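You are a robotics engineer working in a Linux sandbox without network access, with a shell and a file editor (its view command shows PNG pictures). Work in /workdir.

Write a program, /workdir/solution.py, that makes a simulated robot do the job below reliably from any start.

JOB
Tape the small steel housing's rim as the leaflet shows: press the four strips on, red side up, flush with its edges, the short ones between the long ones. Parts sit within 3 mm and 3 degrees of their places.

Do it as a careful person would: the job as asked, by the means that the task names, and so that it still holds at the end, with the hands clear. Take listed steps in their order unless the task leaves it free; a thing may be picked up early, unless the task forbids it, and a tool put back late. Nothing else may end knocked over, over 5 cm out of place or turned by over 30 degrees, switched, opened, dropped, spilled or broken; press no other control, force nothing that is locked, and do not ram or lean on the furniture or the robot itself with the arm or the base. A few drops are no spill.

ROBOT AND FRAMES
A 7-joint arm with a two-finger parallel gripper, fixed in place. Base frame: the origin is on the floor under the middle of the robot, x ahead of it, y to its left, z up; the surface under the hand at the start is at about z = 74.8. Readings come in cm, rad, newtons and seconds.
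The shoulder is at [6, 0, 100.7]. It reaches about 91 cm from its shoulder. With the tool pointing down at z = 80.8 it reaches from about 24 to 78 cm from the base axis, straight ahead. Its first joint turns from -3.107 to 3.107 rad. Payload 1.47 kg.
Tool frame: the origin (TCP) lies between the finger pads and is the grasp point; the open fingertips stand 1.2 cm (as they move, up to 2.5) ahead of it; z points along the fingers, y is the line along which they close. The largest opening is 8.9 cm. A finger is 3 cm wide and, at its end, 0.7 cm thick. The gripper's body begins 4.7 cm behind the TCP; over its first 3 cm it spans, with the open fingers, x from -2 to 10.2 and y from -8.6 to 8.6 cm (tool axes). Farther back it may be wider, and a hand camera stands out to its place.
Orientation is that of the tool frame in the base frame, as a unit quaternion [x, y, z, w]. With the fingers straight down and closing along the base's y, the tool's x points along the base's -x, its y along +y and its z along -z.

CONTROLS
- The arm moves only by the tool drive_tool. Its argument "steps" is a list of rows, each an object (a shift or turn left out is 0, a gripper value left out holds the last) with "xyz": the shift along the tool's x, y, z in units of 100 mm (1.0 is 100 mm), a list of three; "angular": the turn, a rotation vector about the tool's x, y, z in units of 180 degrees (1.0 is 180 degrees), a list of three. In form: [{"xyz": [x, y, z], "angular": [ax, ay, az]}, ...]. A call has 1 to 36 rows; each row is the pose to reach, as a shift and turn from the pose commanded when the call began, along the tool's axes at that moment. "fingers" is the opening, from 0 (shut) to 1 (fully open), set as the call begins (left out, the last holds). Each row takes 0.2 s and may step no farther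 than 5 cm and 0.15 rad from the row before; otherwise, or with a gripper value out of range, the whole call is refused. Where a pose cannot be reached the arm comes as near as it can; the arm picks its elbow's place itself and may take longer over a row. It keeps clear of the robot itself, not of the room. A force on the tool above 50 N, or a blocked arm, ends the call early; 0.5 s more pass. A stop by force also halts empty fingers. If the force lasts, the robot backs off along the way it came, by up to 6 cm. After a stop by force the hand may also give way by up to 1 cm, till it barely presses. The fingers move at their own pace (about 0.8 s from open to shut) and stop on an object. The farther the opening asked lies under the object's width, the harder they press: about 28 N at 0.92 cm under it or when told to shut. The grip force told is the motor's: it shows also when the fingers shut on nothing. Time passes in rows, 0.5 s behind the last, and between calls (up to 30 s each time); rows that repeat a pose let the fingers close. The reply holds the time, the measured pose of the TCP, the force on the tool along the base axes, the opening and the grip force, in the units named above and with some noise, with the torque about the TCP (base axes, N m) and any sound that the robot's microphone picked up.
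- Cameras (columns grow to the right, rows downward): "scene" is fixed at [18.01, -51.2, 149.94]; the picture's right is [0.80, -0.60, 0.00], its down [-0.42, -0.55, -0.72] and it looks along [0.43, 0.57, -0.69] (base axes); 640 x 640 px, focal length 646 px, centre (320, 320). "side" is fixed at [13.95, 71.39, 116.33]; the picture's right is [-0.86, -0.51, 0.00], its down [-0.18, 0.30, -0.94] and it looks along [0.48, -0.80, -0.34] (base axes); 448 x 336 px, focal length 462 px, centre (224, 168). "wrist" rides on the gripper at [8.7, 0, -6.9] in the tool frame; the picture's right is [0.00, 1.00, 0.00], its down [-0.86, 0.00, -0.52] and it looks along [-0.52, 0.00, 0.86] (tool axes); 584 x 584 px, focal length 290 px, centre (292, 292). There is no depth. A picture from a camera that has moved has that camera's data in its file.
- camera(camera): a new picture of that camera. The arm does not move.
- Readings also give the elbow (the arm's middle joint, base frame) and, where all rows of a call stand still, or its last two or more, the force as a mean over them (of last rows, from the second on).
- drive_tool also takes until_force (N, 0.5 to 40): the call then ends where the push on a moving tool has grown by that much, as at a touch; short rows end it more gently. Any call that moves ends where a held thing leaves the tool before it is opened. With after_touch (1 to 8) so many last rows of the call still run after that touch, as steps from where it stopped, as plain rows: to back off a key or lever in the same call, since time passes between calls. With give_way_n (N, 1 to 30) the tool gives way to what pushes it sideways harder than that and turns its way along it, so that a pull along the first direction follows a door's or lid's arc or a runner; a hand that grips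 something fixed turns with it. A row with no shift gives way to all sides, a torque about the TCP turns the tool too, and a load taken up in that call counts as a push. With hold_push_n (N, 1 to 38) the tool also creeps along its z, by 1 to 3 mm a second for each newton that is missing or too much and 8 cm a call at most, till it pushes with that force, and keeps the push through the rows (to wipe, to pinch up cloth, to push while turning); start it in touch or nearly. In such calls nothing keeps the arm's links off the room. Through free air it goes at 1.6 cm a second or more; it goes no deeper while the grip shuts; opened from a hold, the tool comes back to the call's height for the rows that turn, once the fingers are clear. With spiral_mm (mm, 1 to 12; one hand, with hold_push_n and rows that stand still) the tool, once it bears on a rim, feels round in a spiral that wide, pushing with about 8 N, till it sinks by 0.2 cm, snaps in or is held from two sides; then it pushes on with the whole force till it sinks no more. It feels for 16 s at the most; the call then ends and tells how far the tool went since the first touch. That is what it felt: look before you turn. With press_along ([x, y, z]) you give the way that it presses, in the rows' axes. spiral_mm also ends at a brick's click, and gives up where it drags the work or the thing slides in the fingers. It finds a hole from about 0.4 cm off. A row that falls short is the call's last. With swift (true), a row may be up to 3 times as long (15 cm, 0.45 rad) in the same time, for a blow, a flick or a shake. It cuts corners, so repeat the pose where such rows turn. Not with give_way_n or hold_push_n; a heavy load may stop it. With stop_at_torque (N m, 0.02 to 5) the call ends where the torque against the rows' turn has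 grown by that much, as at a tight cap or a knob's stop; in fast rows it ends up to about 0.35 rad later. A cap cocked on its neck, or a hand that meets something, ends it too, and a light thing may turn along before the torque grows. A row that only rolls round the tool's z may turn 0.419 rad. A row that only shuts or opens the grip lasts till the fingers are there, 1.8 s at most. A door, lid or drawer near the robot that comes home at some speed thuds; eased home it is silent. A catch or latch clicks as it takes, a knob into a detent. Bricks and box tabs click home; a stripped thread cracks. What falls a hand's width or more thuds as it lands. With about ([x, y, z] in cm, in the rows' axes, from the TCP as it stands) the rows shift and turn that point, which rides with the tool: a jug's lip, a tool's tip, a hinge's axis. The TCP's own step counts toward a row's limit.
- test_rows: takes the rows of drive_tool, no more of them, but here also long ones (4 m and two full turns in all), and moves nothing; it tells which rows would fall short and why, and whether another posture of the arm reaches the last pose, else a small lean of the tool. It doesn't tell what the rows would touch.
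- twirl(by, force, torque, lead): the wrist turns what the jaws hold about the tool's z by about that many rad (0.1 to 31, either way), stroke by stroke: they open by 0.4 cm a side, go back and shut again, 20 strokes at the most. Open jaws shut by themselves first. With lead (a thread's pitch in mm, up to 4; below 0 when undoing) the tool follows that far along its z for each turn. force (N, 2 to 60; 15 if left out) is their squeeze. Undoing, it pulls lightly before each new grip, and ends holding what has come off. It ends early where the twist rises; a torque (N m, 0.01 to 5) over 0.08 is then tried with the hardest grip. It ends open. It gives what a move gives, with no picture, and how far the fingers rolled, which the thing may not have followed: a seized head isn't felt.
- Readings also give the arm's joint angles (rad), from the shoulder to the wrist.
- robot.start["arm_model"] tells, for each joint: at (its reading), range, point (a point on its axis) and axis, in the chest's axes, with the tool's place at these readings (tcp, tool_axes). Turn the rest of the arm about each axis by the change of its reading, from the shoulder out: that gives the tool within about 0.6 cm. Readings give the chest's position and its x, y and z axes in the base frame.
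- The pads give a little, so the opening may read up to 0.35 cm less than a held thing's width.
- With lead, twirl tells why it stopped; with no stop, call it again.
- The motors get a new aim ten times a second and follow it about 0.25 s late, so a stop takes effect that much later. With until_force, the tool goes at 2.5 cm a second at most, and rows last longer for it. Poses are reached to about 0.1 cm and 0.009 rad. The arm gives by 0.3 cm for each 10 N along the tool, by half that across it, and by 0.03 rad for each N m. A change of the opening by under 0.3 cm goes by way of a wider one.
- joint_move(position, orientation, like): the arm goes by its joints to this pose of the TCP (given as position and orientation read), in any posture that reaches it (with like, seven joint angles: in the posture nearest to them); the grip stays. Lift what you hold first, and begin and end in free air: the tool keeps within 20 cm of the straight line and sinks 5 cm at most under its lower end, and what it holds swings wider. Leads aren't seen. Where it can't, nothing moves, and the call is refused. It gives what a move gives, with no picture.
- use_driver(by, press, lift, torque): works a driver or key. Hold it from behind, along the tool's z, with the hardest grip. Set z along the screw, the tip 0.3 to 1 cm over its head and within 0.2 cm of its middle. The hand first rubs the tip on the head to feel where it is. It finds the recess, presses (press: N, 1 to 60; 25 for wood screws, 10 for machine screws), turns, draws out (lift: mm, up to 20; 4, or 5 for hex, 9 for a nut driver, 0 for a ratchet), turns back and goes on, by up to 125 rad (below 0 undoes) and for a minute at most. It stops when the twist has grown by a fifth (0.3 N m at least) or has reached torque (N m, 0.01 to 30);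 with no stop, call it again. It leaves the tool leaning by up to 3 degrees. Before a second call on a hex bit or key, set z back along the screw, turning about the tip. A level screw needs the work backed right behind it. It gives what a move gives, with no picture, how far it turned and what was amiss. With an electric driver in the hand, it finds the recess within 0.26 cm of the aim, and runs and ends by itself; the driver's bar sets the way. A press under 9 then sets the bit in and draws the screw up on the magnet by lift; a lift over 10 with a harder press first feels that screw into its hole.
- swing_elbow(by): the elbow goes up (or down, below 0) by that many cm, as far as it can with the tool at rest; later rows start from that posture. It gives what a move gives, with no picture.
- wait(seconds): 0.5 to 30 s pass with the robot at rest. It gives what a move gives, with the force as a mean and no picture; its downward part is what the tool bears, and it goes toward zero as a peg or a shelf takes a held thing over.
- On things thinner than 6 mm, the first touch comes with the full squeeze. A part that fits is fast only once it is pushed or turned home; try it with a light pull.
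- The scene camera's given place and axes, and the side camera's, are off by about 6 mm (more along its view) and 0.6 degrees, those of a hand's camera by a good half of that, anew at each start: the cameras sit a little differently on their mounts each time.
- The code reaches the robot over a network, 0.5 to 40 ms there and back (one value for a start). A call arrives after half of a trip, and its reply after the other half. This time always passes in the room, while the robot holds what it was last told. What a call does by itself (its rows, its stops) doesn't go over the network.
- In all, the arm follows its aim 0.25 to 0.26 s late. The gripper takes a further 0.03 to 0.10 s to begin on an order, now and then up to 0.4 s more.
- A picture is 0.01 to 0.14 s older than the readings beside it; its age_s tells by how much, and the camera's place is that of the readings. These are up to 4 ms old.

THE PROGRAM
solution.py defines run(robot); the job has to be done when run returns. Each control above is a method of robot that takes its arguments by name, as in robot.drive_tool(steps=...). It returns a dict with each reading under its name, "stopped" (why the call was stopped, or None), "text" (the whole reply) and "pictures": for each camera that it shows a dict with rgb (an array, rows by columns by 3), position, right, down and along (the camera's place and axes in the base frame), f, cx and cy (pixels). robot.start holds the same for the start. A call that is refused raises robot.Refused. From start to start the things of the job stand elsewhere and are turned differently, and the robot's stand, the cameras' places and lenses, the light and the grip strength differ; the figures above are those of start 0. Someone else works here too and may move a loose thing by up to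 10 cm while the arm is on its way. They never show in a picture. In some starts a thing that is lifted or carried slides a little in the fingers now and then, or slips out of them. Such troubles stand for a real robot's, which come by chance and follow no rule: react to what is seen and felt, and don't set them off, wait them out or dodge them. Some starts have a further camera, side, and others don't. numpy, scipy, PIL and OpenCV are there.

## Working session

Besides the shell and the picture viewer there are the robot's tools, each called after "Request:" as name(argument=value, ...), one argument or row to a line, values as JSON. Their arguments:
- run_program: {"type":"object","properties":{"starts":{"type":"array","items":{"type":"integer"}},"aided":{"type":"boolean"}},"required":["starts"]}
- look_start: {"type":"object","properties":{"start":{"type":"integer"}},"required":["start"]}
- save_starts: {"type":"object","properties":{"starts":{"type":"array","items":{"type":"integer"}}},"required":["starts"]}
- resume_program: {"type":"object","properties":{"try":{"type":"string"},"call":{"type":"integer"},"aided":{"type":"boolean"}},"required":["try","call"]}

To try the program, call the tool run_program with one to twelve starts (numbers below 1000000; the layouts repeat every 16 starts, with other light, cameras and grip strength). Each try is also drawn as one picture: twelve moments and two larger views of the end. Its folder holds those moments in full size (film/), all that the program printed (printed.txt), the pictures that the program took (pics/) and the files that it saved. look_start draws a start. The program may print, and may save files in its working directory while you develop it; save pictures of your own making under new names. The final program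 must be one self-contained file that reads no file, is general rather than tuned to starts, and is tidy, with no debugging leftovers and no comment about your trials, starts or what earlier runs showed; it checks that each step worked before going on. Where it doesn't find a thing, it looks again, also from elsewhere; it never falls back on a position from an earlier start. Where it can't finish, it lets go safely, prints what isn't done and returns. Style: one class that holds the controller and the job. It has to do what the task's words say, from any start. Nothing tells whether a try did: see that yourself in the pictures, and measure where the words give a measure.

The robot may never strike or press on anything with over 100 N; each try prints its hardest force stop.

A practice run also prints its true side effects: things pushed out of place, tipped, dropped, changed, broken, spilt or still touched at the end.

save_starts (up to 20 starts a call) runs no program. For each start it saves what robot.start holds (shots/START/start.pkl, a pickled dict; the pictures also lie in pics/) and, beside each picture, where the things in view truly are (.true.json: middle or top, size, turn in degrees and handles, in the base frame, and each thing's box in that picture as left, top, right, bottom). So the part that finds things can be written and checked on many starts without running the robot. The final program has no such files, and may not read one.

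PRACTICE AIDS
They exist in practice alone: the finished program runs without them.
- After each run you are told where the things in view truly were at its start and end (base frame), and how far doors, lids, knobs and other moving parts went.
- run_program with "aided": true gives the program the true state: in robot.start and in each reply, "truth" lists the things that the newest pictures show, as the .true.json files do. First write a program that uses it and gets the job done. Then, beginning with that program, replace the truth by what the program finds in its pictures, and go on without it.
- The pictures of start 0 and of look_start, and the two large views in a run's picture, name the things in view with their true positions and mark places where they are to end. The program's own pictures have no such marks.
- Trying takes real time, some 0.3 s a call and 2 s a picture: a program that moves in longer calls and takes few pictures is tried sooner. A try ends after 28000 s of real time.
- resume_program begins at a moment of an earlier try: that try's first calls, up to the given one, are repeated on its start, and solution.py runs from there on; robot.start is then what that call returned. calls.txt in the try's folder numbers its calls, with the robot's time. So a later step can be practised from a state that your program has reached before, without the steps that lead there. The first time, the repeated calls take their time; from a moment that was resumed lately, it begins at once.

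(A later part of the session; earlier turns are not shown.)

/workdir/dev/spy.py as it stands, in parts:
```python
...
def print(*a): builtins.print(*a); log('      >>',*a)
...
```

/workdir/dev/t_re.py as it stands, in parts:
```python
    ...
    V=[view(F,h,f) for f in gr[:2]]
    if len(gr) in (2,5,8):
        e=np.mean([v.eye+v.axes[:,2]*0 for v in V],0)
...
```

Request:
resume_program(
  try="098_start199",
  call=365,
)

```text
start 199: the program ran to its end; ended at 671 s after 0 calls; force stops 1, the hardest at 50 N; side effects: none; picture: runs/102_start199/film.png
truly, at the start (base frame, cm): long foam tape strip middle [58.9, 20.1, 77.7], turned -90.0 degrees; long foam tape strip middle [64.9, 18.5, 77.7], turned -90.0 degrees; short foam tape strip middle [58.8, -32.5, 78.1], turned -91.0 degrees; short foam tape strip middle [64.8, -32.9, 78.1], turned -89.0 degrees; small steel housing middle [57.3, -9.7, 78.7], turned -90.0 degrees
truly, at the end (base frame, cm): long foam tape strip middle [50.4, -9.7, 82.3], turned -90.0 degrees; long foam tape strip middle [65.9, 16.1, 76.9], turned -81.0 degrees; short foam tape strip middle [58.8, -32.5, 78.1], turned -91.0 degrees; short foam tape strip middle [64.8, -32.9, 78.1], turned -89.0 degrees; small steel housing middle [57.4, -9.6, 78.7], turned -90.0 degrees; taping leaflet middle [89.0, -17.2, 87.3], turned -93.0 degrees
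time_s: 671.2
position: [63.74, 14.57, 81.74]
orientation: [0.706, 0.708, -0.017, 0.014]
force: [-0.1, 0.1, 0.5]
mean force: [-0.2, -0.22, -0.03]
moment: [-0.01, 0.0, 0.01]
width: 1.49
gripper_force: 0.0
joint angles: [-2.3, -0.744, 2.407, 1.632, 0.518, 0.993, -1.627]
elbow: [23.84, 14.71, 119.48]
joints allow a turn about the tool's z of: [4.887, -1.745]
chest position: [0.01, -0.0, 100.69]
chest axes: [[1.0, 0.0, 0.0], [0.0, 1.0, 0.0], [0.0, 0.0, 1.0]]
stops so far: 1, the hardest at 50 N
```

```bash
cd /workdir/dev && sed -e 's/gr\[:2\]/gr[:3]/g' -e 's/len(gr) in (2,5,8)/len(gr) in (3,6,9)/' t_re.py > t_re3.py && (python3 t_re3.py ../runs/098_start199 > /tmp/a.txt 2>&1 & python3 t_re3.py ../runs/098_start190 > /tmp/b.txt 2>&1; wait; cat /tmp/a.txt /tmp/b.txt)
```

```text
cal [57.375 -9.766 81.714 -1.571] 0.97 [-0.233 -0.019  0.037  0.002 -0.002 -0.   ] [0.98 0.99 0.98 0.98 0.98 0.99 1.   0.92 0.93]
cal [57.375 -9.766 82.2   -1.571] 0.97 [-0.233  0.231 -0.38   0.002 -0.002 -0.001] [0.98 0.99 0.98 0.98 0.98 1.   1.   0.92 0.93]
[36, 38, 40] elsewhere
[56, 58]
[61]
[82, 84]
[87]
[112, 114, 116] elsewhere
[142, 144, 146, 148]
[151, 153]
[172, 174, 176] near long strip [0.11 0.14 0.7 ] x 0.07 y [0.12 0.06] z [0.16 0.18 0.18 0.89 0.13 0.2  0.2  0.28] 1.0 [57.349 -9.755] -90.15 [50.438 -9.778]
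[179, 181, 183] near long strip [0.12 0.14 0.69] x 0.08 y [0.12 0.07] z [0.22 0.21 0.23 0.93 0.15 0.24 0.27 0.29] 1.0 [57.36  -9.755] -90.18 [50.45  -9.784]
[203, 205, 207] near long strip [0.03 0.06 0.76] x 0.03 y [ 0.05 -0.04] z [0.18 0.18 0.37 1.04 0.32 0.22 0.24 0.2 ] 1.0 [57.318 -9.836] -89.98 [50.327 -9.847]
[231, 233, 235] near long strip [0.34 0.36 0.73] x 0.3 y [-0.14 -0.2 ] z [0.28 0.25 0.43 1.05 0.21 0.39 0.24 0.24] 1.0 [57.459 -9.667] -90.13 [50.288 -9.93 ]
[238, 240, 242] near long strip [0.34 0.36 0.73] x 0.29 y [-0.15 -0.21] z [0.17 0.19 0.36 0.98 0.17 0.3  0.17 0.2 ] 1.0 [57.495 -9.649] -90.11 [50.318 -9.909]
[259, 261, 263, 265]
[268, 270]
[286, 288, 290] near long strip [0.09 0.09 0.71] x 0.04 y [-0.09 -0.07] z [0.21 0.18 0.18 0.9  0.15 0.2  0.21 0.2 ] 1.0 [57.483 -9.7  ] -90.02 [50.407 -9.706]
[313, 315, 317] near long strip [0.11 0.12 0.04] x 0.1 y [ 0.   -0.07] z [0.31 0.2  0.21 0.23 0.21 0.26 0.26 0.21] 1.0 [57.537 -9.703] -90.0 [50.5   -9.803]
[360, 362, 364] near long strip [0.09 0.11 0.05] x 0.08 y [ 0.02 -0.08] z [0.23 0.29 0.27 0.25 0.25 0.3  0.33 0.21] 1.0 [57.488 -9.704] -89.98 [50.46  -9.791]
[383, 385, 387] elsewhere
[403, 405]
[408]
[427, 429, 431] far long strip [0.05 0.08 0.07] x -0.05 y [ 0.03 -0.07] z [0.2  0.14 0.14 0.11 0.09 0.13 0.2  0.2 ] 1.0 [57.5   -9.696] -89.93 [64.481 -9.638]
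[474, 476, 478] far long strip [0.07 0.1  0.08] x -0.05 y [ 0.   -0.08] z [0.24 0.23 0.2  0.19 0.16 0.19 0.28 0.21] 1.0 [57.532 -9.706] -89.96 [64.491 -9.647]
[503, 505, 507] left short strip [0.09 0.09 0.03] x -0.08 y [0.02 0.03] z [0.14 0.18 0.14 0.15 0.16 0.18] 1.0 [57.518 -9.71 ] -89.93 [57.421  1.318]
[540, 542, 544] left short strip [0.09 0.09 0.01] x -0.08 y [0.03 0.04] z [0.1  0.15 0.12 0.12 0.15 0.1 ] 1.0 [57.517 -9.714] -89.9 [57.417  1.32 ]
[559, 561, 563] elsewhere
[579, 581, 583] right short strip [0.14 0.14 0.03] x -0.13 y [0.03 0.04] z [0.16 0.25 0.2  0.2  0.25 0.18] 1.0 [57.509 -9.713] -89.94 [ 57.386 -20.677]
[616, 618, 620] right short strip [0.13 0.13 0.05] x -0.13 y [0.02 0.04] z [0.15 0.25 0.18 0.16 0.21 0.19] 1.0 [57.509 -9.723] -89.98 [ 57.383 -20.695]
cal [62.393  0.31  82.278 -1.571] 0.98 [ 0.068 -0.111 -0.267  0.     0.001  0.001] [1.   0.99 0.99 1.   0.95 1.   1.   0.96 0.93]
cal [62.395  0.309 82.2   -1.571] 0.98 [ 0.065 -0.15  -0.201  0.     0.001  0.001] [1.   0.98 0.99 1.   0.95 0.99 1.   0.96 0.93]
[36, 38, 40] elsewhere
[59, 61, 63] elsewhere
[91, 93, 95] elsewhere
[126, 128, 130] near long strip [0.17 0.17 1.14] x 0.15 y [0.08 0.08] z [0.15 0.06 0.06 1.28 1.26 0.22 0.01 0.14] 1.0 [62.349  0.362] -90.05 [55.434  0.244]
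[156, 158]
[161, 163, 165, 167]
[188, 190, 192] near long strip [0.02 0.11 0.57] x 0.01 y [ 0.13 -0.1 ] z [ 0.03 -0.1   0.16  0.68  0.69  0.08 -0.04  0.13] 1.0 [62.321  0.364] -90.0 [55.342  0.352]
[216, 218]
[221, 223, 225, 227]
[250, 252]
[255, 257, 259, 261]
[280, 282, 284] near long strip [0.02 0.08 0.04] x 0.01 y [-0.09  0.05] z [0.13 0.17 0.23 0.16 0.14 0.21 0.2  0.16] 1.0 [62.258  0.429] -90.01 [55.237  0.416]
[328, 330, 332, 334, 336]
[339]
[358, 360, 362] far long strip [0.06 0.06 0.1 ] x -0.06 y [0.   0.03] z [0.07 0.05 0.04 0.15 0.07 0.05 0.04 0.15] 0.99 [62.278  0.426] -89.97 [69.292  0.488]
[405, 407, 409] far long strip [0.07 0.07 0.03] x -0.06 y [-0.01  0.03] z [0.17 0.16 0.14 0.14 0.14 0.19 0.17 0.17] 1.0 [62.335  0.402] -89.91 [69.349  0.477]
[412, 414, 416] elsewhere
[434, 436, 438] left short strip [0.05 0.05 0.05] x -0.03 y [-0.05 -0.03] z [0.16 0.29 0.24 0.23 0.22 0.22] 1.0 [62.338  0.418] -89.89 [62.289 11.378]
[471, 473, 475] left short strip [0.04 0.04 0.02] x -0.03 y [-0.02 -0.02] z [0.12 0.11 0.09 0.07 0.09 0.06] 1.0 [62.38   0.431] -89.98 [62.343 11.41 ]
[506, 508, 510] right short strip [0.06 0.07 0.04] x -0.02 y [-0.07 -0.04] z [0.17 0.28 0.22 0.24 0.3  0.14] 0.98 [62.364  0.468] -89.93 [ 62.357 -10.588]
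[543, 545, 547] right short strip [0.08 0.1  0.05] x -0.04 y [-0.1  -0.04] z [0.11 0.18 0.13 0.12 0.13 0.12] 1.0 [62.441  0.45 ] -89.83 [ 62.435 -10.617]
```

View /workdir/runs/102_start199/film.png

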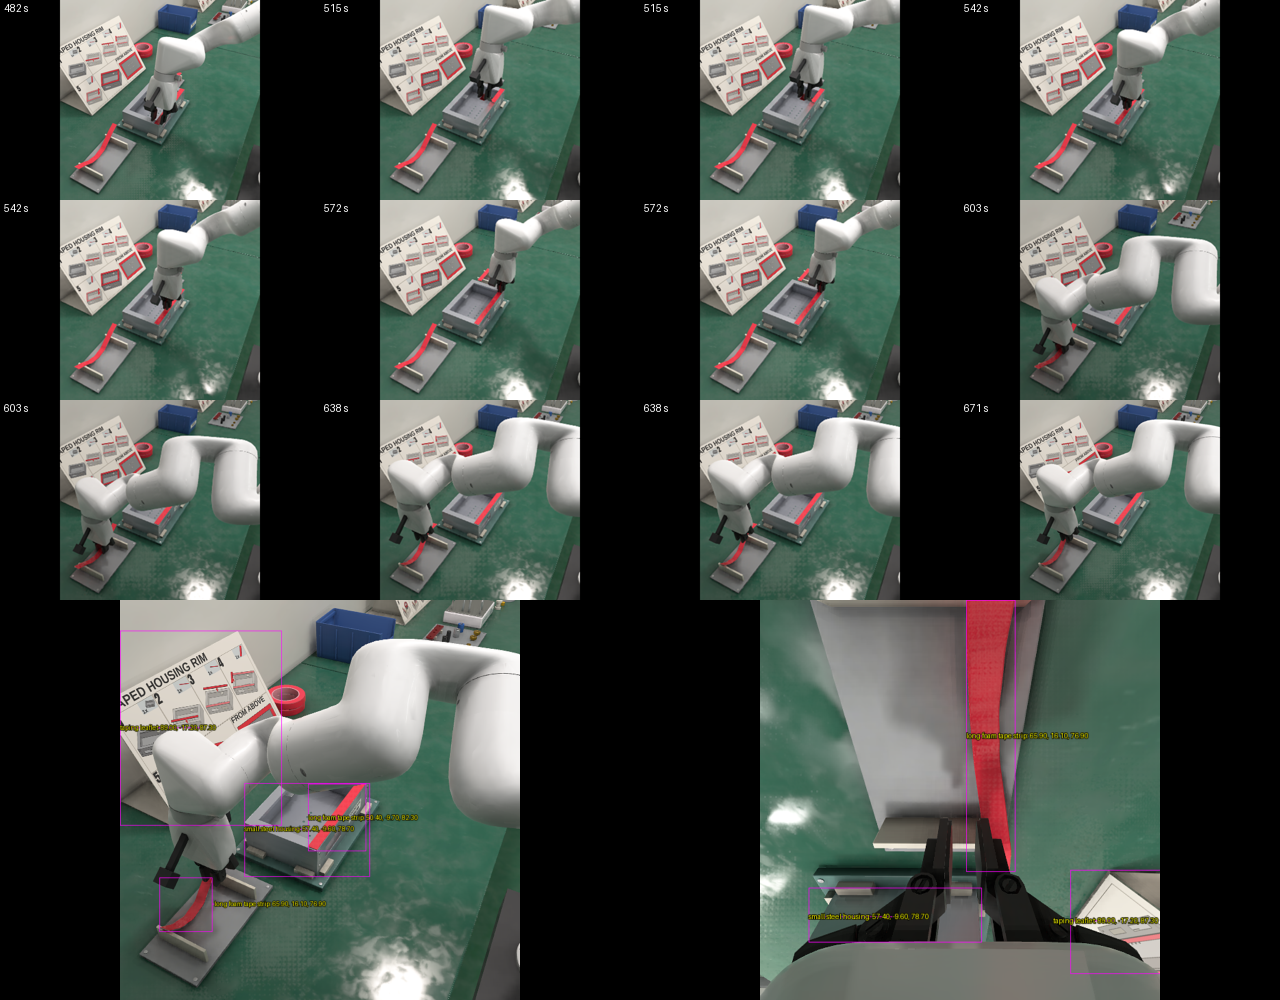

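```bash
cd /workdir && ls runs/102_start199 runs/102_start199/pics | head -20; paste <(sed -n 255,368p runs/098_start199/calls.txt) <(sed -n 255,368p runs/102_start199/calls.txt) <(sed -n 255,368p runs/099_start199/calls.txt) | awk '{print $1,$2,$6,$10,$4}' | tr '\n' ';'; python3 - <<'E'
from PIL import Image
im=Image.new('RGB',(584*3,584))
for i,n in enumerate((368,385,405)):
    im.paste(Image.open(f'/workdir/runs/098_start199/pics/{n}_wrist.png'),(584*i,0))
im.save('/workdir/dev/m199.png')
E
```

```text
runs/102_start199:
calls.txt
film
film.png
printed.txt
solution.py
255 475.6 475.6 475.6 drive_tool;256 475.6 475.6 475.6 camera;257 478.2 478.2 478.2 drive_tool;258 479.1 479.1 479.1 drive_tool;259 482.2 482.2 482.2 drive_tool;260 484.0 484.0 484.0 drive_tool;261 491.7 491.7 491.7 drive_tool;262 499.4 499.4 499.4 drive_tool;263 507.1 507.1 507.1 drive_tool;264 514.9 514.9 514.9 drive_tool;265 520.4 520.4 520.4 drive_tool;266 521.7 521.7 521.7 drive_tool;267 523.2 523.2 523.2 drive_tool;268 524.4 524.4 524.4 drive_tool;269 525.3 525.3 525.3 drive_tool;270 527.4 527.4 527.4 drive_tool;271 527.4 527.4 527.4 camera;272 529.0 529.0 529.0 drive_tool;273 529.0 529.0 529.0 camera;274 530.7 530.7 530.7 drive_tool;275 530.7 530.7 530.7 camera;276 532.4 532.4 532.4 drive_tool;277 534.5 534.5 534.5 drive_tool;278 535.4 535.4 535.4 drive_tool;279 536.3 536.3 536.3 drive_tool;280 537.9 537.9 537.9 drive_tool;281 539.1 539.1 539.1 drive_tool;282 540.4 540.4 540.4 drive_tool;283 541.3 541.3 541.3 drive_tool;284 542.5 542.5 542.5 drive_tool;285 544.0 544.0 544.0 drive_tool;286 545.3 545.3 545.3 drive_tool;287 546.2 546.2 546.2 drive_tool;288 547.4 547.4 547.4 drive_tool;289 548.7 548.7 548.7 drive_tool;290 550.0 550.0 550.0 drive_tool;291 551.0 551.0 551.0 drive_tool;292 551.9 551.9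 551.9 drive_tool;293 553.1 553.1 553.1 drive_tool;294 554.6 554.6 554.6 drive_tool;295 555.9 555.9 555.9 drive_tool;296 557.2 557.2 557.2 drive_tool;297 558.2 558.2 558.2 drive_tool;298 559.9 559.9 559.9 drive_tool;299 561.4 561.4 561.4 drive_tool;300 562.7 562.7 562.7 drive_tool;301 563.7 563.7 563.7 drive_tool;302 564.7 564.7 564.7 drive_tool;303 565.8 565.8 565.8 drive_tool;304 567.3 567.3 567.3 drive_tool;305 568.6 568.6 568.6 drive_tool;306 569.6 569.6 569.6 drive_tool;307 570.7 570.7 570.7 drive_tool;308 572.2 572.2 572.2 drive_tool;309 573.5 573.5 573.5 drive_tool;310 574.9 574.9 574.9 drive_tool;311 575.8 575.8 575.8 drive_tool;312 576.7 576.7 576.7 drive_tool;313 578.2 578.2 578.2 drive_tool;314 579.4 579.4 579.4 drive_tool;315 581.5 581.5 581.5 drive_tool;316 581.5 581.5 581.5 camera;317 583.2 583.2 583.2 drive_tool;318 583.2 583.2 583.2 camera;319 584.7 584.7 584.7 drive_tool;320 584.8 584.8 584.8 camera;321 587.9 587.9 587.9 drive_tool;322 588.0 588.0 588.0 camera;323 589.6 589.6 589.6 drive_tool;324 589.6 589.6 589.6 camera;325 591.2 591.2 591.2 drive_tool;326 591.2 591.2 591.2 camera;327 593.7 593.7 593.7 drive_tool;328 595.3 595.3 595.3 drive_tool;329 599.9 599.9 599.9 drive_tool;330 601.1 601.1 601.1 drive_tool;331 602.8 602.8 602.8 drive_tool;332 604.5 604.5 604.5 drive_tool;333 606.7 607.2 606.7 drive_tool;334 608.0 608.6 608.0 drive_tool;335 609.5 610.1 609.5 drive_tool;336 610.9 611.2 610.9 drive_tool;337 612.6 613.0 612.6 drive_tool;338 612.6 613.0 612.6 camera;339 614.5 614.7 614.5 drive_tool;340 614.5 614.7 614.5 camera;341 616.6 616.7 616.6 drive_tool;342 616.6 616.7 616.6 camera;343 619.0 619.3 619.0 drive_tool;344 620.5 620.8 620.5 drive_tool;345 621.4 621.7 621.4 drive_tool;346 626.1 627.2 626.1 drive_tool;347 627.3 628.5 627.3 drive_tool;348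 629.0 630.1 629.0 drive_tool;349 636.7 637.8 636.7 drive_tool;350 644.5 645.5 644.5 drive_tool;351 647.4 648.4 647.4 drive_tool;352 649.8 650.2 649.8 drive_tool;353 651.4 651.5 651.4 drive_tool;354 652.9 653.0 652.9 drive_tool;355 654.0 654.1 654.0 drive_tool;356 655.7 655.9 655.7 drive_tool;357 655.7 655.9 655.7 camera;358 657.5 657.8 657.5 drive_tool;359 657.5 657.8 657.5 camera;360 659.6 660.1 659.6 drive_tool;361 659.6 660.1 659.6 camera;362 662.0 662.6 662.0 drive_tool;363 663.4 664.0 663.4 drive_tool;364 668.9 669.5 668.9 drive_tool;365 670.6 671.2 670.6 drive_tool;366 678.4 678.4  drive_tool;367 686.1 686.1  drive_tool;368 688.8 688.8  drive_tool;ls: cannot access 'runs/102_start199/pics': No such file or directory
```

View /workdir/dev/m199.png

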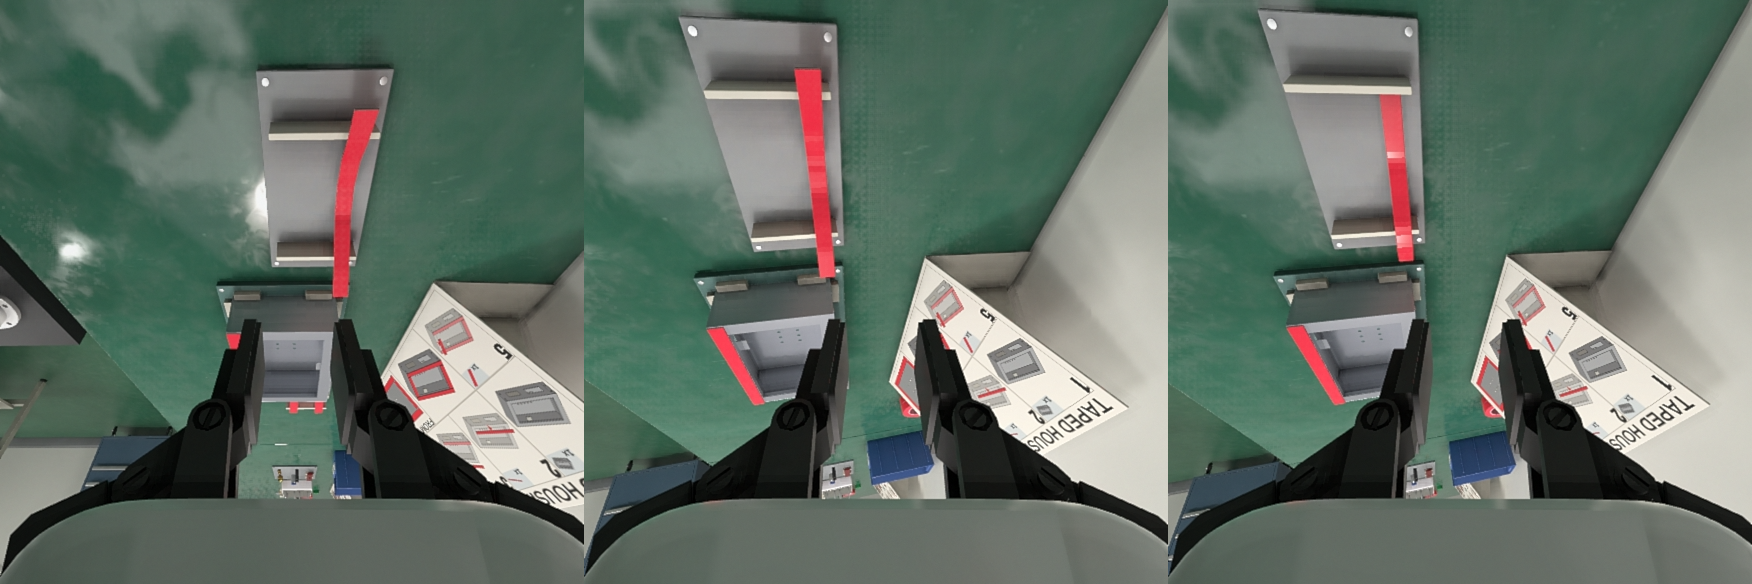

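Request:
resume_program(
  try="098_start199",
  call=296,
)

```text
start 199: the program ran to its end; ended at 557 s after 0 calls; force stops 1, the hardest at 50 N; side effects: rim long is still touched; picture: runs/103_start199/film.png
truly, at the start (base frame, cm): long foam tape strip middle [58.9, 20.1, 77.7], turned -90.0 degrees; long foam tape strip middle [64.9, 18.5, 77.7], turned -90.0 degrees; short foam tape strip middle [58.8, -32.5, 78.1], turned -91.0 degrees; short foam tape strip middle [64.8, -32.9, 78.1], turned -89.0 degrees; small steel housing middle [57.3, -9.7, 78.7], turned -90.0 degrees
truly, at the end (base frame, cm): long foam tape strip middle [50.4, -9.7, 82.3], turned -90.0 degrees; long foam tape strip middle [64.9, 18.5, 77.7], turned -90.0 degrees; short foam tape strip middle [58.8, -32.5, 78.1], turned -91.0 degrees; short foam tape strip middle [64.8, -32.9, 78.1], turned -89.0 degrees; small steel housing middle [57.4, -9.6, 78.7], turned -90.0 degrees; taping leaflet middle [89.0, -17.2, 87.3], turned -93.0 degrees
time_s: 557.2
position: [50.56, 0.6, 84.83]
orientation: [0.705, 0.71, 0.003, 0.003]
force: [-1.5, -1.0, 19.9]
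mean force: [-2.08, -0.98, 19.52]
moment: [-0.06, 0.04, 0.01]
width: 0.13
gripper_force: 2.2
joint angles: [-1.255, 0.332, 1.293, 2.288, -0.45, 0.805, -1.232]
elbow: [14.34, -8.69, 127.78]
joints allow a turn about the tool's z of: [4.538, -2.269]
chest position: [-0.02, -0.0, 100.69]
chest axes: [[1.0, 0.0, 0.0004], [0.0, 1.0, 0.0], [-0.0004, 0.0, 1.0]]
stops so far: 1, the hardest at 50 N
```

Request:
resume_program(
  try="098_start199",
  call=295,
)

```text
start 199: the program ran to its end; ended at 556 s after 0 calls; force stops 1, the hardest at 50 N; side effects: rim long is still touched; picture: runs/104_start199/film.png
truly, at the start (base frame, cm): long foam tape strip middle [58.9, 20.1, 77.7], turned -90.0 degrees; long foam tape strip middle [64.9, 18.5, 77.7], turned -90.0 degrees; short foam tape strip middle [58.8, -32.5, 78.1], turned -91.0 degrees; short foam tape strip middle [64.8, -32.9, 78.1], turned -89.0 degrees; small steel housing middle [57.3, -9.7, 78.7], turned -90.0 degrees
truly, at the end (base frame, cm): long foam tape strip middle [50.4, -9.7, 82.3], turned -90.0 degrees; long foam tape strip middle [64.9, 18.5, 77.7], turned -90.0 degrees; short foam tape strip middle [58.8, -32.5, 78.1], turned -91.0 degrees; short foam tape strip middle [64.8, -32.9, 78.1], turned -89.0 degrees; small steel housing middle [57.4, -9.6, 78.7], turned -90.0 degrees; taping leaflet middle [89.0, -17.2, 87.3], turned -93.0 degrees
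time_s: 555.9
position: [50.56, 0.6, 84.83]
orientation: [0.705, 0.71, 0.002, 0.002]
force: [-0.5, -0.8, 17.1]
mean force: [-4.14, -1.48, 15.57]
moment: [-0.06, 0.02, -0.01]
width: 0.17
gripper_force: 2.3
joint angles: [-1.255, 0.332, 1.295, 2.286, -0.45, 0.805, -1.232]
elbow: [14.34, -8.69, 127.78]
joints allow a turn about the tool's z of: [4.538, -2.269]
chest position: [-0.02, -0.0, 100.69]
chest axes: [[1.0, 0.0, 0.0003], [0.0, 1.0, 0.0], [-0.0003, 0.0, 1.0]]
stops so far: 1, the hardest at 50 N
```

Request:
resume_program(
  try="098_start199",
  call=266,
)

```text
start 199: the program ran to its end; ended at 522 s after 0 calls; force stops 0; side effects: none; picture: runs/105_start199/film.png
truly, at the start (base frame, cm): long foam tape strip middle [58.9, 20.1, 77.7], turned -90.0 degrees; long foam tape strip middle [64.9, 18.5, 77.7], turned -90.0 degrees; short foam tape strip middle [58.8, -32.5, 78.1], turned -91.0 degrees; short foam tape strip middle [64.8, -32.9, 78.1], turned -89.0 degrees; small steel housing middle [57.3, -9.7, 78.7], turned -90.0 degrees
truly, at the end (base frame, cm): long foam tape strip middle [50.4, -9.7, 82.3], turned -90.0 degrees; long foam tape strip middle [64.9, 18.5, 77.7], turned -90.0 degrees; short foam tape strip middle [58.8, -32.5, 78.1], turned -91.0 degrees; short foam tape strip middle [64.8, -32.9, 78.1], turned -89.0 degrees; small steel housing middle [57.4, -9.6, 78.7], turned -90.0 degrees; taping leaflet middle [89.0, -17.2, 87.3], turned -93.0 degrees
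time_s: 521.7
position: [50.42, 0.37, 85.22]
orientation: [0.703, 0.7, 0.089, -0.094]
force: [-0.1, 0.1, 0.5]
mean force: [-0.3, 0.13, -0.01]
moment: [-0.01, 0.0, 0.01]
width: 3.41
gripper_force: 0.0
joint angles: [-1.477, 0.7, 1.459, 2.257, -0.571, 0.897, -1.227]
elbow: [13.14, -18.69, 122.58]
joints allow a turn about the tool's z of: [4.887, -2.094]
chest position: [0.01, -0.0, 100.69]
chest axes: [[1.0, 0.0, 0.0], [0.0, 1.0, 0.0], [0.0, 0.0, 1.0]]
```

Request:
resume_program(
  try="098_start199",
  call=280,
)

```text
start 199: the program ran to its end; ended at 538 s after 0 calls; force stops 0; side effects: none; picture: runs/106_start199/film.png
truly, at the start (base frame, cm): long foam tape strip middle [58.9, 20.1, 77.7], turned -90.0 degrees; long foam tape strip middle [64.9, 18.5, 77.7], turned -90.0 degrees; short foam tape strip middle [58.8, -32.5, 78.1], turned -91.0 degrees; short foam tape strip middle [64.8, -32.9, 78.1], turned -89.0 degrees; small steel housing middle [57.3, -9.7, 78.7], turned -90.0 degrees
truly, at the end (base frame, cm): long foam tape strip middle [50.4, -9.7, 82.3], turned -90.0 degrees; long foam tape strip middle [64.9, 18.5, 77.7], turned -90.0 degrees; short foam tape strip middle [58.8, -32.5, 78.1], turned -91.0 degrees; short foam tape strip middle [64.8, -32.9, 78.1], turned -89.0 degrees; small steel housing middle [57.4, -9.6, 78.7], turned -90.0 degrees; taping leaflet middle [89.0, -17.2, 87.3], turned -93.0 degrees
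time_s: 537.9
position: [50.42, -9.62, 85.06]
orientation: [0.707, 0.707, 0.0, 0.0]
force: [-0.1, 0.1, 0.5]
moment: [-0.03, -0.04, 0.0]
width: 0.59
gripper_force: 0.0
joint angles: [-1.456, 0.396, 1.286, 2.241, -0.515, 0.853, -1.407]
elbow: [12.54, -11.86, 127.24]
joints allow a turn about the tool's z of: [4.712, -1.92]
chest position: [0.01, -0.0, 100.69]
chest axes: [[1.0, 0.0, 0.0], [0.0, 1.0, 0.0], [0.0, 0.0, 1.0]]
```

Request:
resume_program(
  try="098_start199",
  call=286,
)

```text
start 199: the program ran to its end; ended at 545 s after 0 calls; force stops 1, the hardest at 50 N; side effects: rim long is still touched; picture: runs/107_start199/film.png
truly, at the start (base frame, cm): long foam tape strip middle [58.9, 20.1, 77.7], turned -90.0 degrees; long foam tape strip middle [64.9, 18.5, 77.7], turned -90.0 degrees; short foam tape strip middle [58.8, -32.5, 78.1], turned -91.0 degrees; short foam tape strip middle [64.8, -32.9, 78.1], turned -89.0 degrees; small steel housing middle [57.3, -9.7, 78.7], turned -90.0 degrees
truly, at the end (base frame, cm): long foam tape strip middle [50.4, -9.7, 82.3], turned -90.0 degrees; long foam tape strip middle [64.9, 18.5, 77.7], turned -90.0 degrees; short foam tape strip middle [58.8, -32.5, 78.1], turned -91.0 degrees; short foam tape strip middle [64.8, -32.9, 78.1], turned -89.0 degrees; small steel housing middle [57.4, -9.6, 78.7], turned -90.0 degrees; taping leaflet middle [89.0, -17.2, 87.3], turned -93.0 degrees
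time_s: 545.3
position: [50.54, -6.27, 84.84]
orientation: [0.706, 0.708, -0.002, 0.002]
force: [-1.7, -0.5, 17.7]
mean force: [-4.15, -0.47, 16.31]
moment: [0.08, 0.04, 0.03]
width: 0.17
gripper_force: 2.3
joint angles: [-1.388, 0.37, 1.285, 2.262, -0.496, 0.834, -1.347]
elbow: [13.24, -10.79, 127.38]
joints allow a turn about the tool's z of: [4.712, -2.094]
chest position: [-0.02, -0.0, 100.69]
chest axes: [[1.0, 0.0, 0.0003], [0.0, 1.0, 0.0], [-0.0003, 0.0, 1.0]]
stops so far: 1, the hardest at 50 N
```

Request:
resume_program(
  try="098_start199",
  call=293,
)

```text
start 199: the program ran to its end; ended at 553 s after 0 calls; force stops 0; side effects: none; picture: runs/108_start199/film.png
truly, at the start (base frame, cm): long foam tape strip middle [58.9, 20.1, 77.7], turned -90.0 degrees; long foam tape strip middle [64.9, 18.5, 77.7], turned -90.0 degrees; short foam tape strip middle [58.8, -32.5, 78.1], turned -91.0 degrees; short foam tape strip middle [64.8, -32.9, 78.1], turned -89.0 degrees; small steel housing middle [57.3, -9.7, 78.7], turned -90.0 degrees
truly, at the end (base frame, cm): long foam tape strip middle [50.4, -9.7, 82.3], turned -90.0 degrees; long foam tape strip middle [64.9, 18.5, 77.7], turned -90.0 degrees; short foam tape strip middle [58.8, -32.5, 78.1], turned -91.0 degrees; short foam tape strip middle [64.8, -32.9, 78.1], turned -89.0 degrees; small steel housing middle [57.4, -9.6, 78.7], turned -90.0 degrees; taping leaflet middle [89.0, -17.2, 87.3], turned -93.0 degrees
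time_s: 553.1
position: [50.46, 0.54, 86.21]
orientation: [0.708, 0.706, 0.0, -0.001]
force: [-0.1, 0.1, 0.5]
moment: [-0.03, -0.04, 0.0]
width: 0.39
gripper_force: 0.0
joint angles: [-1.318, 0.307, 1.363, 2.274, -0.403, 0.845, -1.257]
elbow: [13.44, -8.16, 128.34]
joints allow a turn about the tool's z of: [4.538, -2.269]
chest position: [0.01, -0.0, 100.69]
chest axes: [[1.0, 0.0, 0.0], [0.0, 1.0, 0.0], [0.0, 0.0, 1.0]]
stops so far: 1, the hardest at 50 N
```

Request:
resume_program(
  try="098_start199",
  call=281,
)

```text
start 199: the program ran to its end; ended at 539 s after 0 calls; force stops 1, the hardest at 50 N; side effects: rim long is still touched; picture: runs/109_start199/film.png
truly, at the start (base frame, cm): long foam tape strip middle [58.9, 20.1, 77.7], turned -90.0 degrees; long foam tape strip middle [64.9, 18.5, 77.7], turned -90.0 degrees; short foam tape strip middle [58.8, -32.5, 78.1], turned -91.0 degrees; short foam tape strip middle [64.8, -32.9, 78.1], turned -89.0 degrees; small steel housing middle [57.3, -9.7, 78.7], turned -90.0 degrees
truly, at the end (base frame, cm): long foam tape strip middle [50.4, -9.7, 82.3], turned -90.0 degrees; long foam tape strip middle [64.9, 18.5, 77.7], turned -90.0 degrees; short foam tape strip middle [58.8, -32.5, 78.1], turned -91.0 degrees; short foam tape strip middle [64.8, -32.9, 78.1], turned -89.0 degrees; small steel housing middle [57.4, -9.6, 78.7], turned -90.0 degrees; taping leaflet middle [89.0, -17.2, 87.3], turned -93.0 degrees
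time_s: 539.1
position: [50.52, -9.6, 84.84]
orientation: [0.706, 0.708, -0.001, -0.002]
force: [-1.4, 0.3, 3.7]
mean force: [-5.84, -0.38, 12.88]
moment: [-0.05, -0.01, 0.0]
width: 0.01
gripper_force: 0.0
joint angles: [-1.436, 0.405, 1.269, 2.234, -0.52, 0.857, -1.405]
elbow: [12.84, -12.09, 126.88]
joints allow a turn about the tool's z of: [4.712, -1.92]
chest position: [0.01, -0.0, 100.69]
chest axes: [[1.0, 0.0, 0.0], [0.0, 1.0, 0.0], [0.0, 0.0, 1.0]]
stops so far: 1, the hardest at 50 N
stopped in row 4: the force on the tool passed its limit at 50 N (the readings are from after the stop); the commanded pose is now the measured one
```

```bash
cd /workdir && python3 - <<'E'
import re,numpy as np
t=open('runs/100_start199/replies.txt').read().split('--- ')[1:]
p=0
for b in t[128:172]:
    h=b.split('\n')[0]; m=re.search(r'time_s: (\S+)',b); f=re.search(r'\nforce: (\[.*?\])',b)
    if not(m and f): continue
    T=float(m[1]); mf=re.search(r'mean force: (\[.*?\])',b)
    print(h.split('<press')[0][:50],round(T-p,1),re.search(r'\nposition: (\[.*?\])',b)[1],f[1],mf and mf[1],re.search(r'width: (\S+)',b)[1],[l for l in b.split('\n')[1:] if l and not re.match('time_s|position|orient|force|mean|moment|width|gripper|joint|elbow|chest',l)]); p=T
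E
```

```text
129 drive_tool command<follow<move<look<inspect<la 241.8 [58.82, -12.5, 103.6] [-0.2, -0.1, 0.0] None 3.05 []
131 drive_tool command<fingers 1.6 [58.81, -12.48, 103.64] [-0.8, -0.5, -1.2] [-0.11, -0.03, -0.06] 0.44 []
132 drive_tool command<follow<move<travel<approach 2.2 [50.58, -9.76, 87.8] [0.5, 0.2, 0.4] None 0.44 []
133 drive_tool command<follow<move<travel<approach 0.9 [50.32, -9.86, 86.33] [0.3, 0.1, -0.6] None 0.44 []
134 drive_tool command<follow<move<travel 0.9 [50.37, -9.68, 86.1] [0.3, -0.9, -0.4] None 0.44 []
135 drive_tool command<follow<move 1.4 [50.24, -9.76, 84.95] [0.2, 0.5, -0.3] None 0.44 []
136 drive_tool command<bear 1.3 [50.38, -9.81, 84.86] [-4.3, 1.5, 18.1] [-4.79, 1.69, 15.2] 0.51 []
137 drive_tool command<follow<move<travel 1.1 [49.91, -9.81, 85.38] [-0.3, -0.2, -0.4] None 0.43 ['stopped in row 2: the held thing left the tool; the commanded pose is now the measured one']
138 drive_tool command<follow<move<travel 1.0 [50.39, -9.76, 86.54] [-1.2, 0.6, 0.3] None 0.43 []
139 drive_tool command<follow<move<travel 1.1 [50.37, -6.37, 86.08] [-0.2, 0.0, 0.2] None 0.43 []
140 drive_tool command<follow<move 1.3 [50.3, -6.33, 85.05] [0.4, 0.2, 0.1] None 0.43 []
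141 drive_tool command<bear 1.3 [50.37, -6.33, 84.85] [-3.4, 0.8, 18.6] [-5.1, 1.11, 15.33] 0.34 []
142 drive_tool command<follow<move<travel 1.0 [50.11, -6.26, 85.38] [0.4, 1.2, 0.1] None 0.43 []
143 drive_tool command<follow<move<travel 0.9 [50.28, -6.3, 86.48] [-0.3, -0.3, 0.1] None 0.43 []
144 drive_tool command<follow<move<travel 1.1 [50.31, -3.0, 86.12] [0.0, 0.0, -0.4] None 0.43 []
145 drive_tool command<follow<move 1.3 [50.44, -2.88, 84.97] [0.7, -0.4, -0.6] None 0.43 []
146 drive_tool command<bear 1.4 [50.49, -2.88, 84.86] [-3.0, -0.2, 18.7] [-4.75, 0.4, 15.4] 0.32 []
147 drive_tool command<follow<move<travel 0.9 [50.18, -2.78, 85.34] [-0.4, 0.1, 0.1] None 0.42 []
148 drive_tool command<follow<move<travel 0.9 [50.37, -2.89, 86.42] [0.2, 0.5, -0.5] None 0.42 []
149 drive_tool command<follow<move<travel 1.1 [50.29, 0.48, 86.19] [0.7, -0.5, 0.1] None 0.42 []
150 drive_tool command<follow<move 1.6 [50.4, 0.36, 85.0] [0.5, 0.2, 0.3] None 0.42 []
151 drive_tool command<bear 1.4 [50.51, 0.38, 84.83] [-3.9, 0.8, 19.5] [-4.54, -0.19, 15.27] 0.31 []
152 drive_tool command<follow<move<travel 0.9 [50.18, 0.3, 85.35] [-0.2, 0.4, 0.4] None 0.42 []
153 drive_tool command<follow<move<travel 0.9 [50.52, 0.43, 86.47] [-1.1, 0.2, 0.2] None 0.42 []
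154 drive_tool command<follow<move<travel 1.8 [50.35, -13.2, 85.97] [0.3, -0.2, 1.2] None 0.42 []
155 drive_tool command<follow<move 1.3 [50.37, -13.0, 85.11] [0.0, 0.3, 0.2] None 0.42 []
156 drive_tool command<bear 1.3 [50.44, -13.04, 84.86] [-4.7, 0.8, 19.9] [-4.79, 1.67, 14.87] 0.33 []
157 drive_tool command<follow<move<travel 0.9 [50.16, -12.87, 85.37] [0.6, -0.2, 0.1] None 0.47 []
158 drive_tool command<follow<move<travel 1.0 [50.39, -13.13, 86.48] [0.2, 0.0, -0.7] None 0.47 []
159 drive_tool command<follow<move<travel 1.1 [50.28, -16.43, 86.21] [0.4, 0.7, 0.7] None 0.47 []
160 drive_tool command<follow<move 1.5 [50.31, -16.58, 84.87] [0.2, -0.5, -0.1] None 0.47 []
161 drive_tool command<bear 1.3 [50.36, -16.6, 84.83] [-2.9, -0.2, 18.5] [-4.73, 1.8, 15.34] 0.33 []
162 drive_tool command<follow<move<travel 0.9 [50.06, -16.4, 85.28] [0.7, -0.6, -0.3] None 0.46 []
163 drive_tool command<follow<move<travel 1.0 [50.44, -16.65, 86.5] [0.6, 0.1, -0.4] None 0.46 []
164 drive_tool command<follow<move<travel 1.1 [50.22, -19.94, 86.31] [-0.3, -0.5, -0.2] None 0.46 []
165 drive_tool command<follow<move 1.5 [50.4, -19.88, 84.92] [-0.3, 0.0, -0.6] None 0.46 []
166 drive_tool command<bear 1.4 [50.48, -19.94, 84.85] [-2.7, 1.4, 17.1] [-3.88, 1.99, 14.63] 0.3 []
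167 drive_tool command<follow<move<travel 0.9 [50.18, -19.83, 85.32] [-0.5, -0.5, -1.0] None 0.42 []
168 drive_tool command<follow<move<travel 0.9 [50.49, -19.9, 86.43] [-0.2, 0.3, -0.3] None 0.42 []
169 drive_tool command<fingers 1.5 [50.49, -19.89, 86.42] [-0.5, 0.3, 0.2] [-0.15, -0.03, 0.05] 2.94 []
170 drive_tool command<follow<move<travel<rise<loo 1.2 [50.44, -19.93, 88.63] [0.8, 0.7, 0.2] None 2.94 []
171 drive_tool command<follow<move<look<inspect<ta 2.1 [58.98, -12.43, 103.52] [-0.7, 0.0, 0.0] None 2.94 []
```

```bash
cd /workdir && python3 - <<'E'
import re,glob
for f in sorted(glob.glob('runs/0[89]*/log.txt')):
    L=open(f).read().split('\n'); prev=None; act=[]
    for l in L:
        if 'INSPECT' in l:
            m=re.search(r'INSPECT (.*?) strip \[(.*?)\]',l)
            if not m: continue
            if prev and act and prev[0]==m[1] and 'long' in m[1] and 'felt' not in act:
                print(f.split('/')[1],m[1],'|',prev[1],'|',act,'|',m[2])
            prev=(m[1],m[2]); act=[]
        elif 'picked' in l: act.append('grip '+re.search(r'arcs (\[.*?\]) depth (\[.*?\])',l)[0])
        elif 'peel SHIFT' in l: act.append('SHIFT')
        elif '  peel' in l and 'peeled' not in l: act.append('peel')
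        elif 'DROP' in l: act.append('DROP')
        elif 'felt' in l: act.append('felt')
E
```

```text
081_start100 near long | 0.27 2.27 | ['grip arcs [-1.4  1.7] depth [0.8  1.94]'] | 0.18 0.99
081_start100 far long | 0.32 1.26 | ['grip arcs [-1.4  1.5] depth [1.38 1.45]'] | 0.23 1.2 
085_start118 far long |  0.32 -0.06 | ['peel', 'peel', 'grip arcs [-1.6  1.6] depth [1.64 0.02]'] | 0.15 0.09
085_start127 near long | 0.3  0.15 | ['peel', 'peel', 'peel', 'peel', 'peel', 'peel', 'peel', 'grip arcs [-1.6  1.8] depth [0.38 2.13]'] | 0.33 0.16
090_start102 far long | inf inf | ['SHIFT', 'DROP', 'SHIFT'] | 0.27 0.06
090_start102 far long | 0.27 0.06 | ['SHIFT'] | 0.08 0.15
090_start106 near long | inf inf | ['SHIFT'] | 0.23 0.52
090_start107 far long | 0.72 0.03 | ['SHIFT'] | 0.42 0.17
090_start107 far long | 0.42 0.17 | ['SHIFT', 'DROP', 'SHIFT', 'DROP', 'SHIFT'] | 0.42 0.11
090_start107 far long | 0.42 0.11 | ['SHIFT'] | 0.1  0.05
090_start109 near long | 0.35 0.06 | ['SHIFT'] | 0.14 0.07
090_start109 far long | 0.58 0.13 | ['SHIFT', 'DROP', 'SHIFT', 'DROP', 'SHIFT'] | 0.42 0.11
090_start109 far long | 0.42 0.11 | ['SHIFT', 'DROP', 'SHIFT', 'DROP', 'SHIFT'] | 0.23 0.14
090_start110 near long | 0.22 1.03 | ['grip arcs [-5.3 -2.4] depth [0.97 0.85]'] | 0.15 0.33
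090_start110 far long | 0.36 0.08 | ['SHIFT'] | 0.16 0.15
090_start111 far long | inf inf | ['SHIFT'] | 0.25 0.11
091_start104 near long | 0.26 0.05 | ['SHIFT'] | 0.16 0.06
091_start123 near long | 0.09 0.22 | ['SHIFT'] | 0.23 0.24
091_start123 near long | 0.23 0.24 | ['SHIFT'] | 0.16 0.21
091_start123 near long | 0.16 0.21 | ['SHIFT', 'DROP', 'SHIFT'] | 0.05 0.16
091_start123 far long | 0.48 0.05 | ['SHIFT', 'DROP', 'SHIFT'] | 0.24 0.42
091_start123 far long | 0.24 0.42 | ['SHIFT', 'DROP', 'SHIFT', 'DROP', 'SHIFT', 'DROP', 'SHIFT'] | 0.06 0.08
091_start125 far long | 0.27 0.04 | ['SHIFT'] | 0.15 0.04
093_start102 near long | 0.38 0.09 | ['SHIFT'] | 0.32 0.11
093_start102 near long | 0.32 0.11 | ['SHIFT'] | 0.17 0.04
093_start102 far long | 0.66 0.13 | ['SHIFT'] | 0.13 0.08
093_start106 near long | 0.39 0.04 | ['SHIFT'] | 0.12 0.22
093_start106 near long | 0.12 0.22 | ['SHIFT'] | 0.25 0.04
093_start106 far long | 0.48 0.08 | ['SHIFT'] | 0.16 0.05
093_start107 near long | 0.38 0.03 | ['SHIFT'] | 0.1  0.04
093_start107 far long | 0.52 0.01 | ['SHIFT'] | 0.22 0.06
093_start109 near long | 0.41 0.11 | ['SHIFT'] | 0.05 0.1 
093_start109 far long | 0.44 0.3  | ['SHIFT'] | 0.53 0.05
093_start109 far long | 0.53 0.05 | ['SHIFT'] | 0.14 0.15
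093_start110 near long | 0.44 0.04 | ['SHIFT', 'DROP', 'SHIFT'] | 0.31 0.07
093_start110 near long | 0.31 0.07 | ['SHIFT'] | 0.1  0.02
093_start110 far long | 0.64 0.04 | ['SHIFT'] | 0.15 0.03
093_start111 near long | 0.36 0.03 | ['SHIFT'] | 0.26 0.14
093_start111 near long | 0.26 0.14 | ['SHIFT'] | 0.27 0.08
093_start111 near long | 0.27 0.08 | ['SHIFT'] | 0.16 0.41
093_start111 near long | 0.16 0.41 | ['SHIFT', 'DROP', 'SHIFT'] | 0.09 0.13
093_start111 far long | 0.51 0.07 | ['SHIFT'] | 0.12 0.1 
093_start132 near long | 0.51 0.14 | ['SHIFT', 'DROP', 'SHIFT', 'DROP', 'SHIFT'] | 0.15 0.02
093_start132 far long | 0.4  0.05 | ['SHIFT'] | 0.1  0.03
093_start138 near long | 0.46 0.02 | ['SHIFT'] | 0.45 0.33
093_start138 near long | 0.45 0.33 | ['SHIFT'] | 0.27 0.1 
093_start138 near long | 0.27 0.1  | ['SHIFT'] | 0.12 0.13
094_start146 near long | 0.29 0.02 | ['SHIFT', 'DROP', 'SHIFT'] | 0.12 0.06
097_start164 near long | 0.21 0.27 0.06 | ['SHIFT', 'DROP', 'SHIFT'] | 0.19 0.29 0.07
097_start164 near long | 0.19 0.29 0.07 | ['SHIFT'] | 0.04 0.07 0.06
097_start172 far long | 0.39 0.39 0.1  | ['SHIFT'] | 0.02 0.02 0.08
097_start175 near long | 0.13 0.14 0.74 | ['DROP', 'SHIFT', 'DROP', 'SHIFT', 'DROP', 'SHIFT'] | 0.42 0.43 0.03
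097_start175 near long | 0.42 0.43 0.03 | ['SHIFT'] | 0.07 0.16 0.04
097_start175 far long | 0.1  0.11 0.98 | ['grip arcs [-5.5 -2.5] depth [0.97 0.89]'] | 0.14 0.15 0.38
097_start175 far long | 0.14 0.15 0.38 | ['SHIFT', 'DROP', 'SHIFT', 'DROP', 'SHIFT'] | 0.03 0.05 0.06
```

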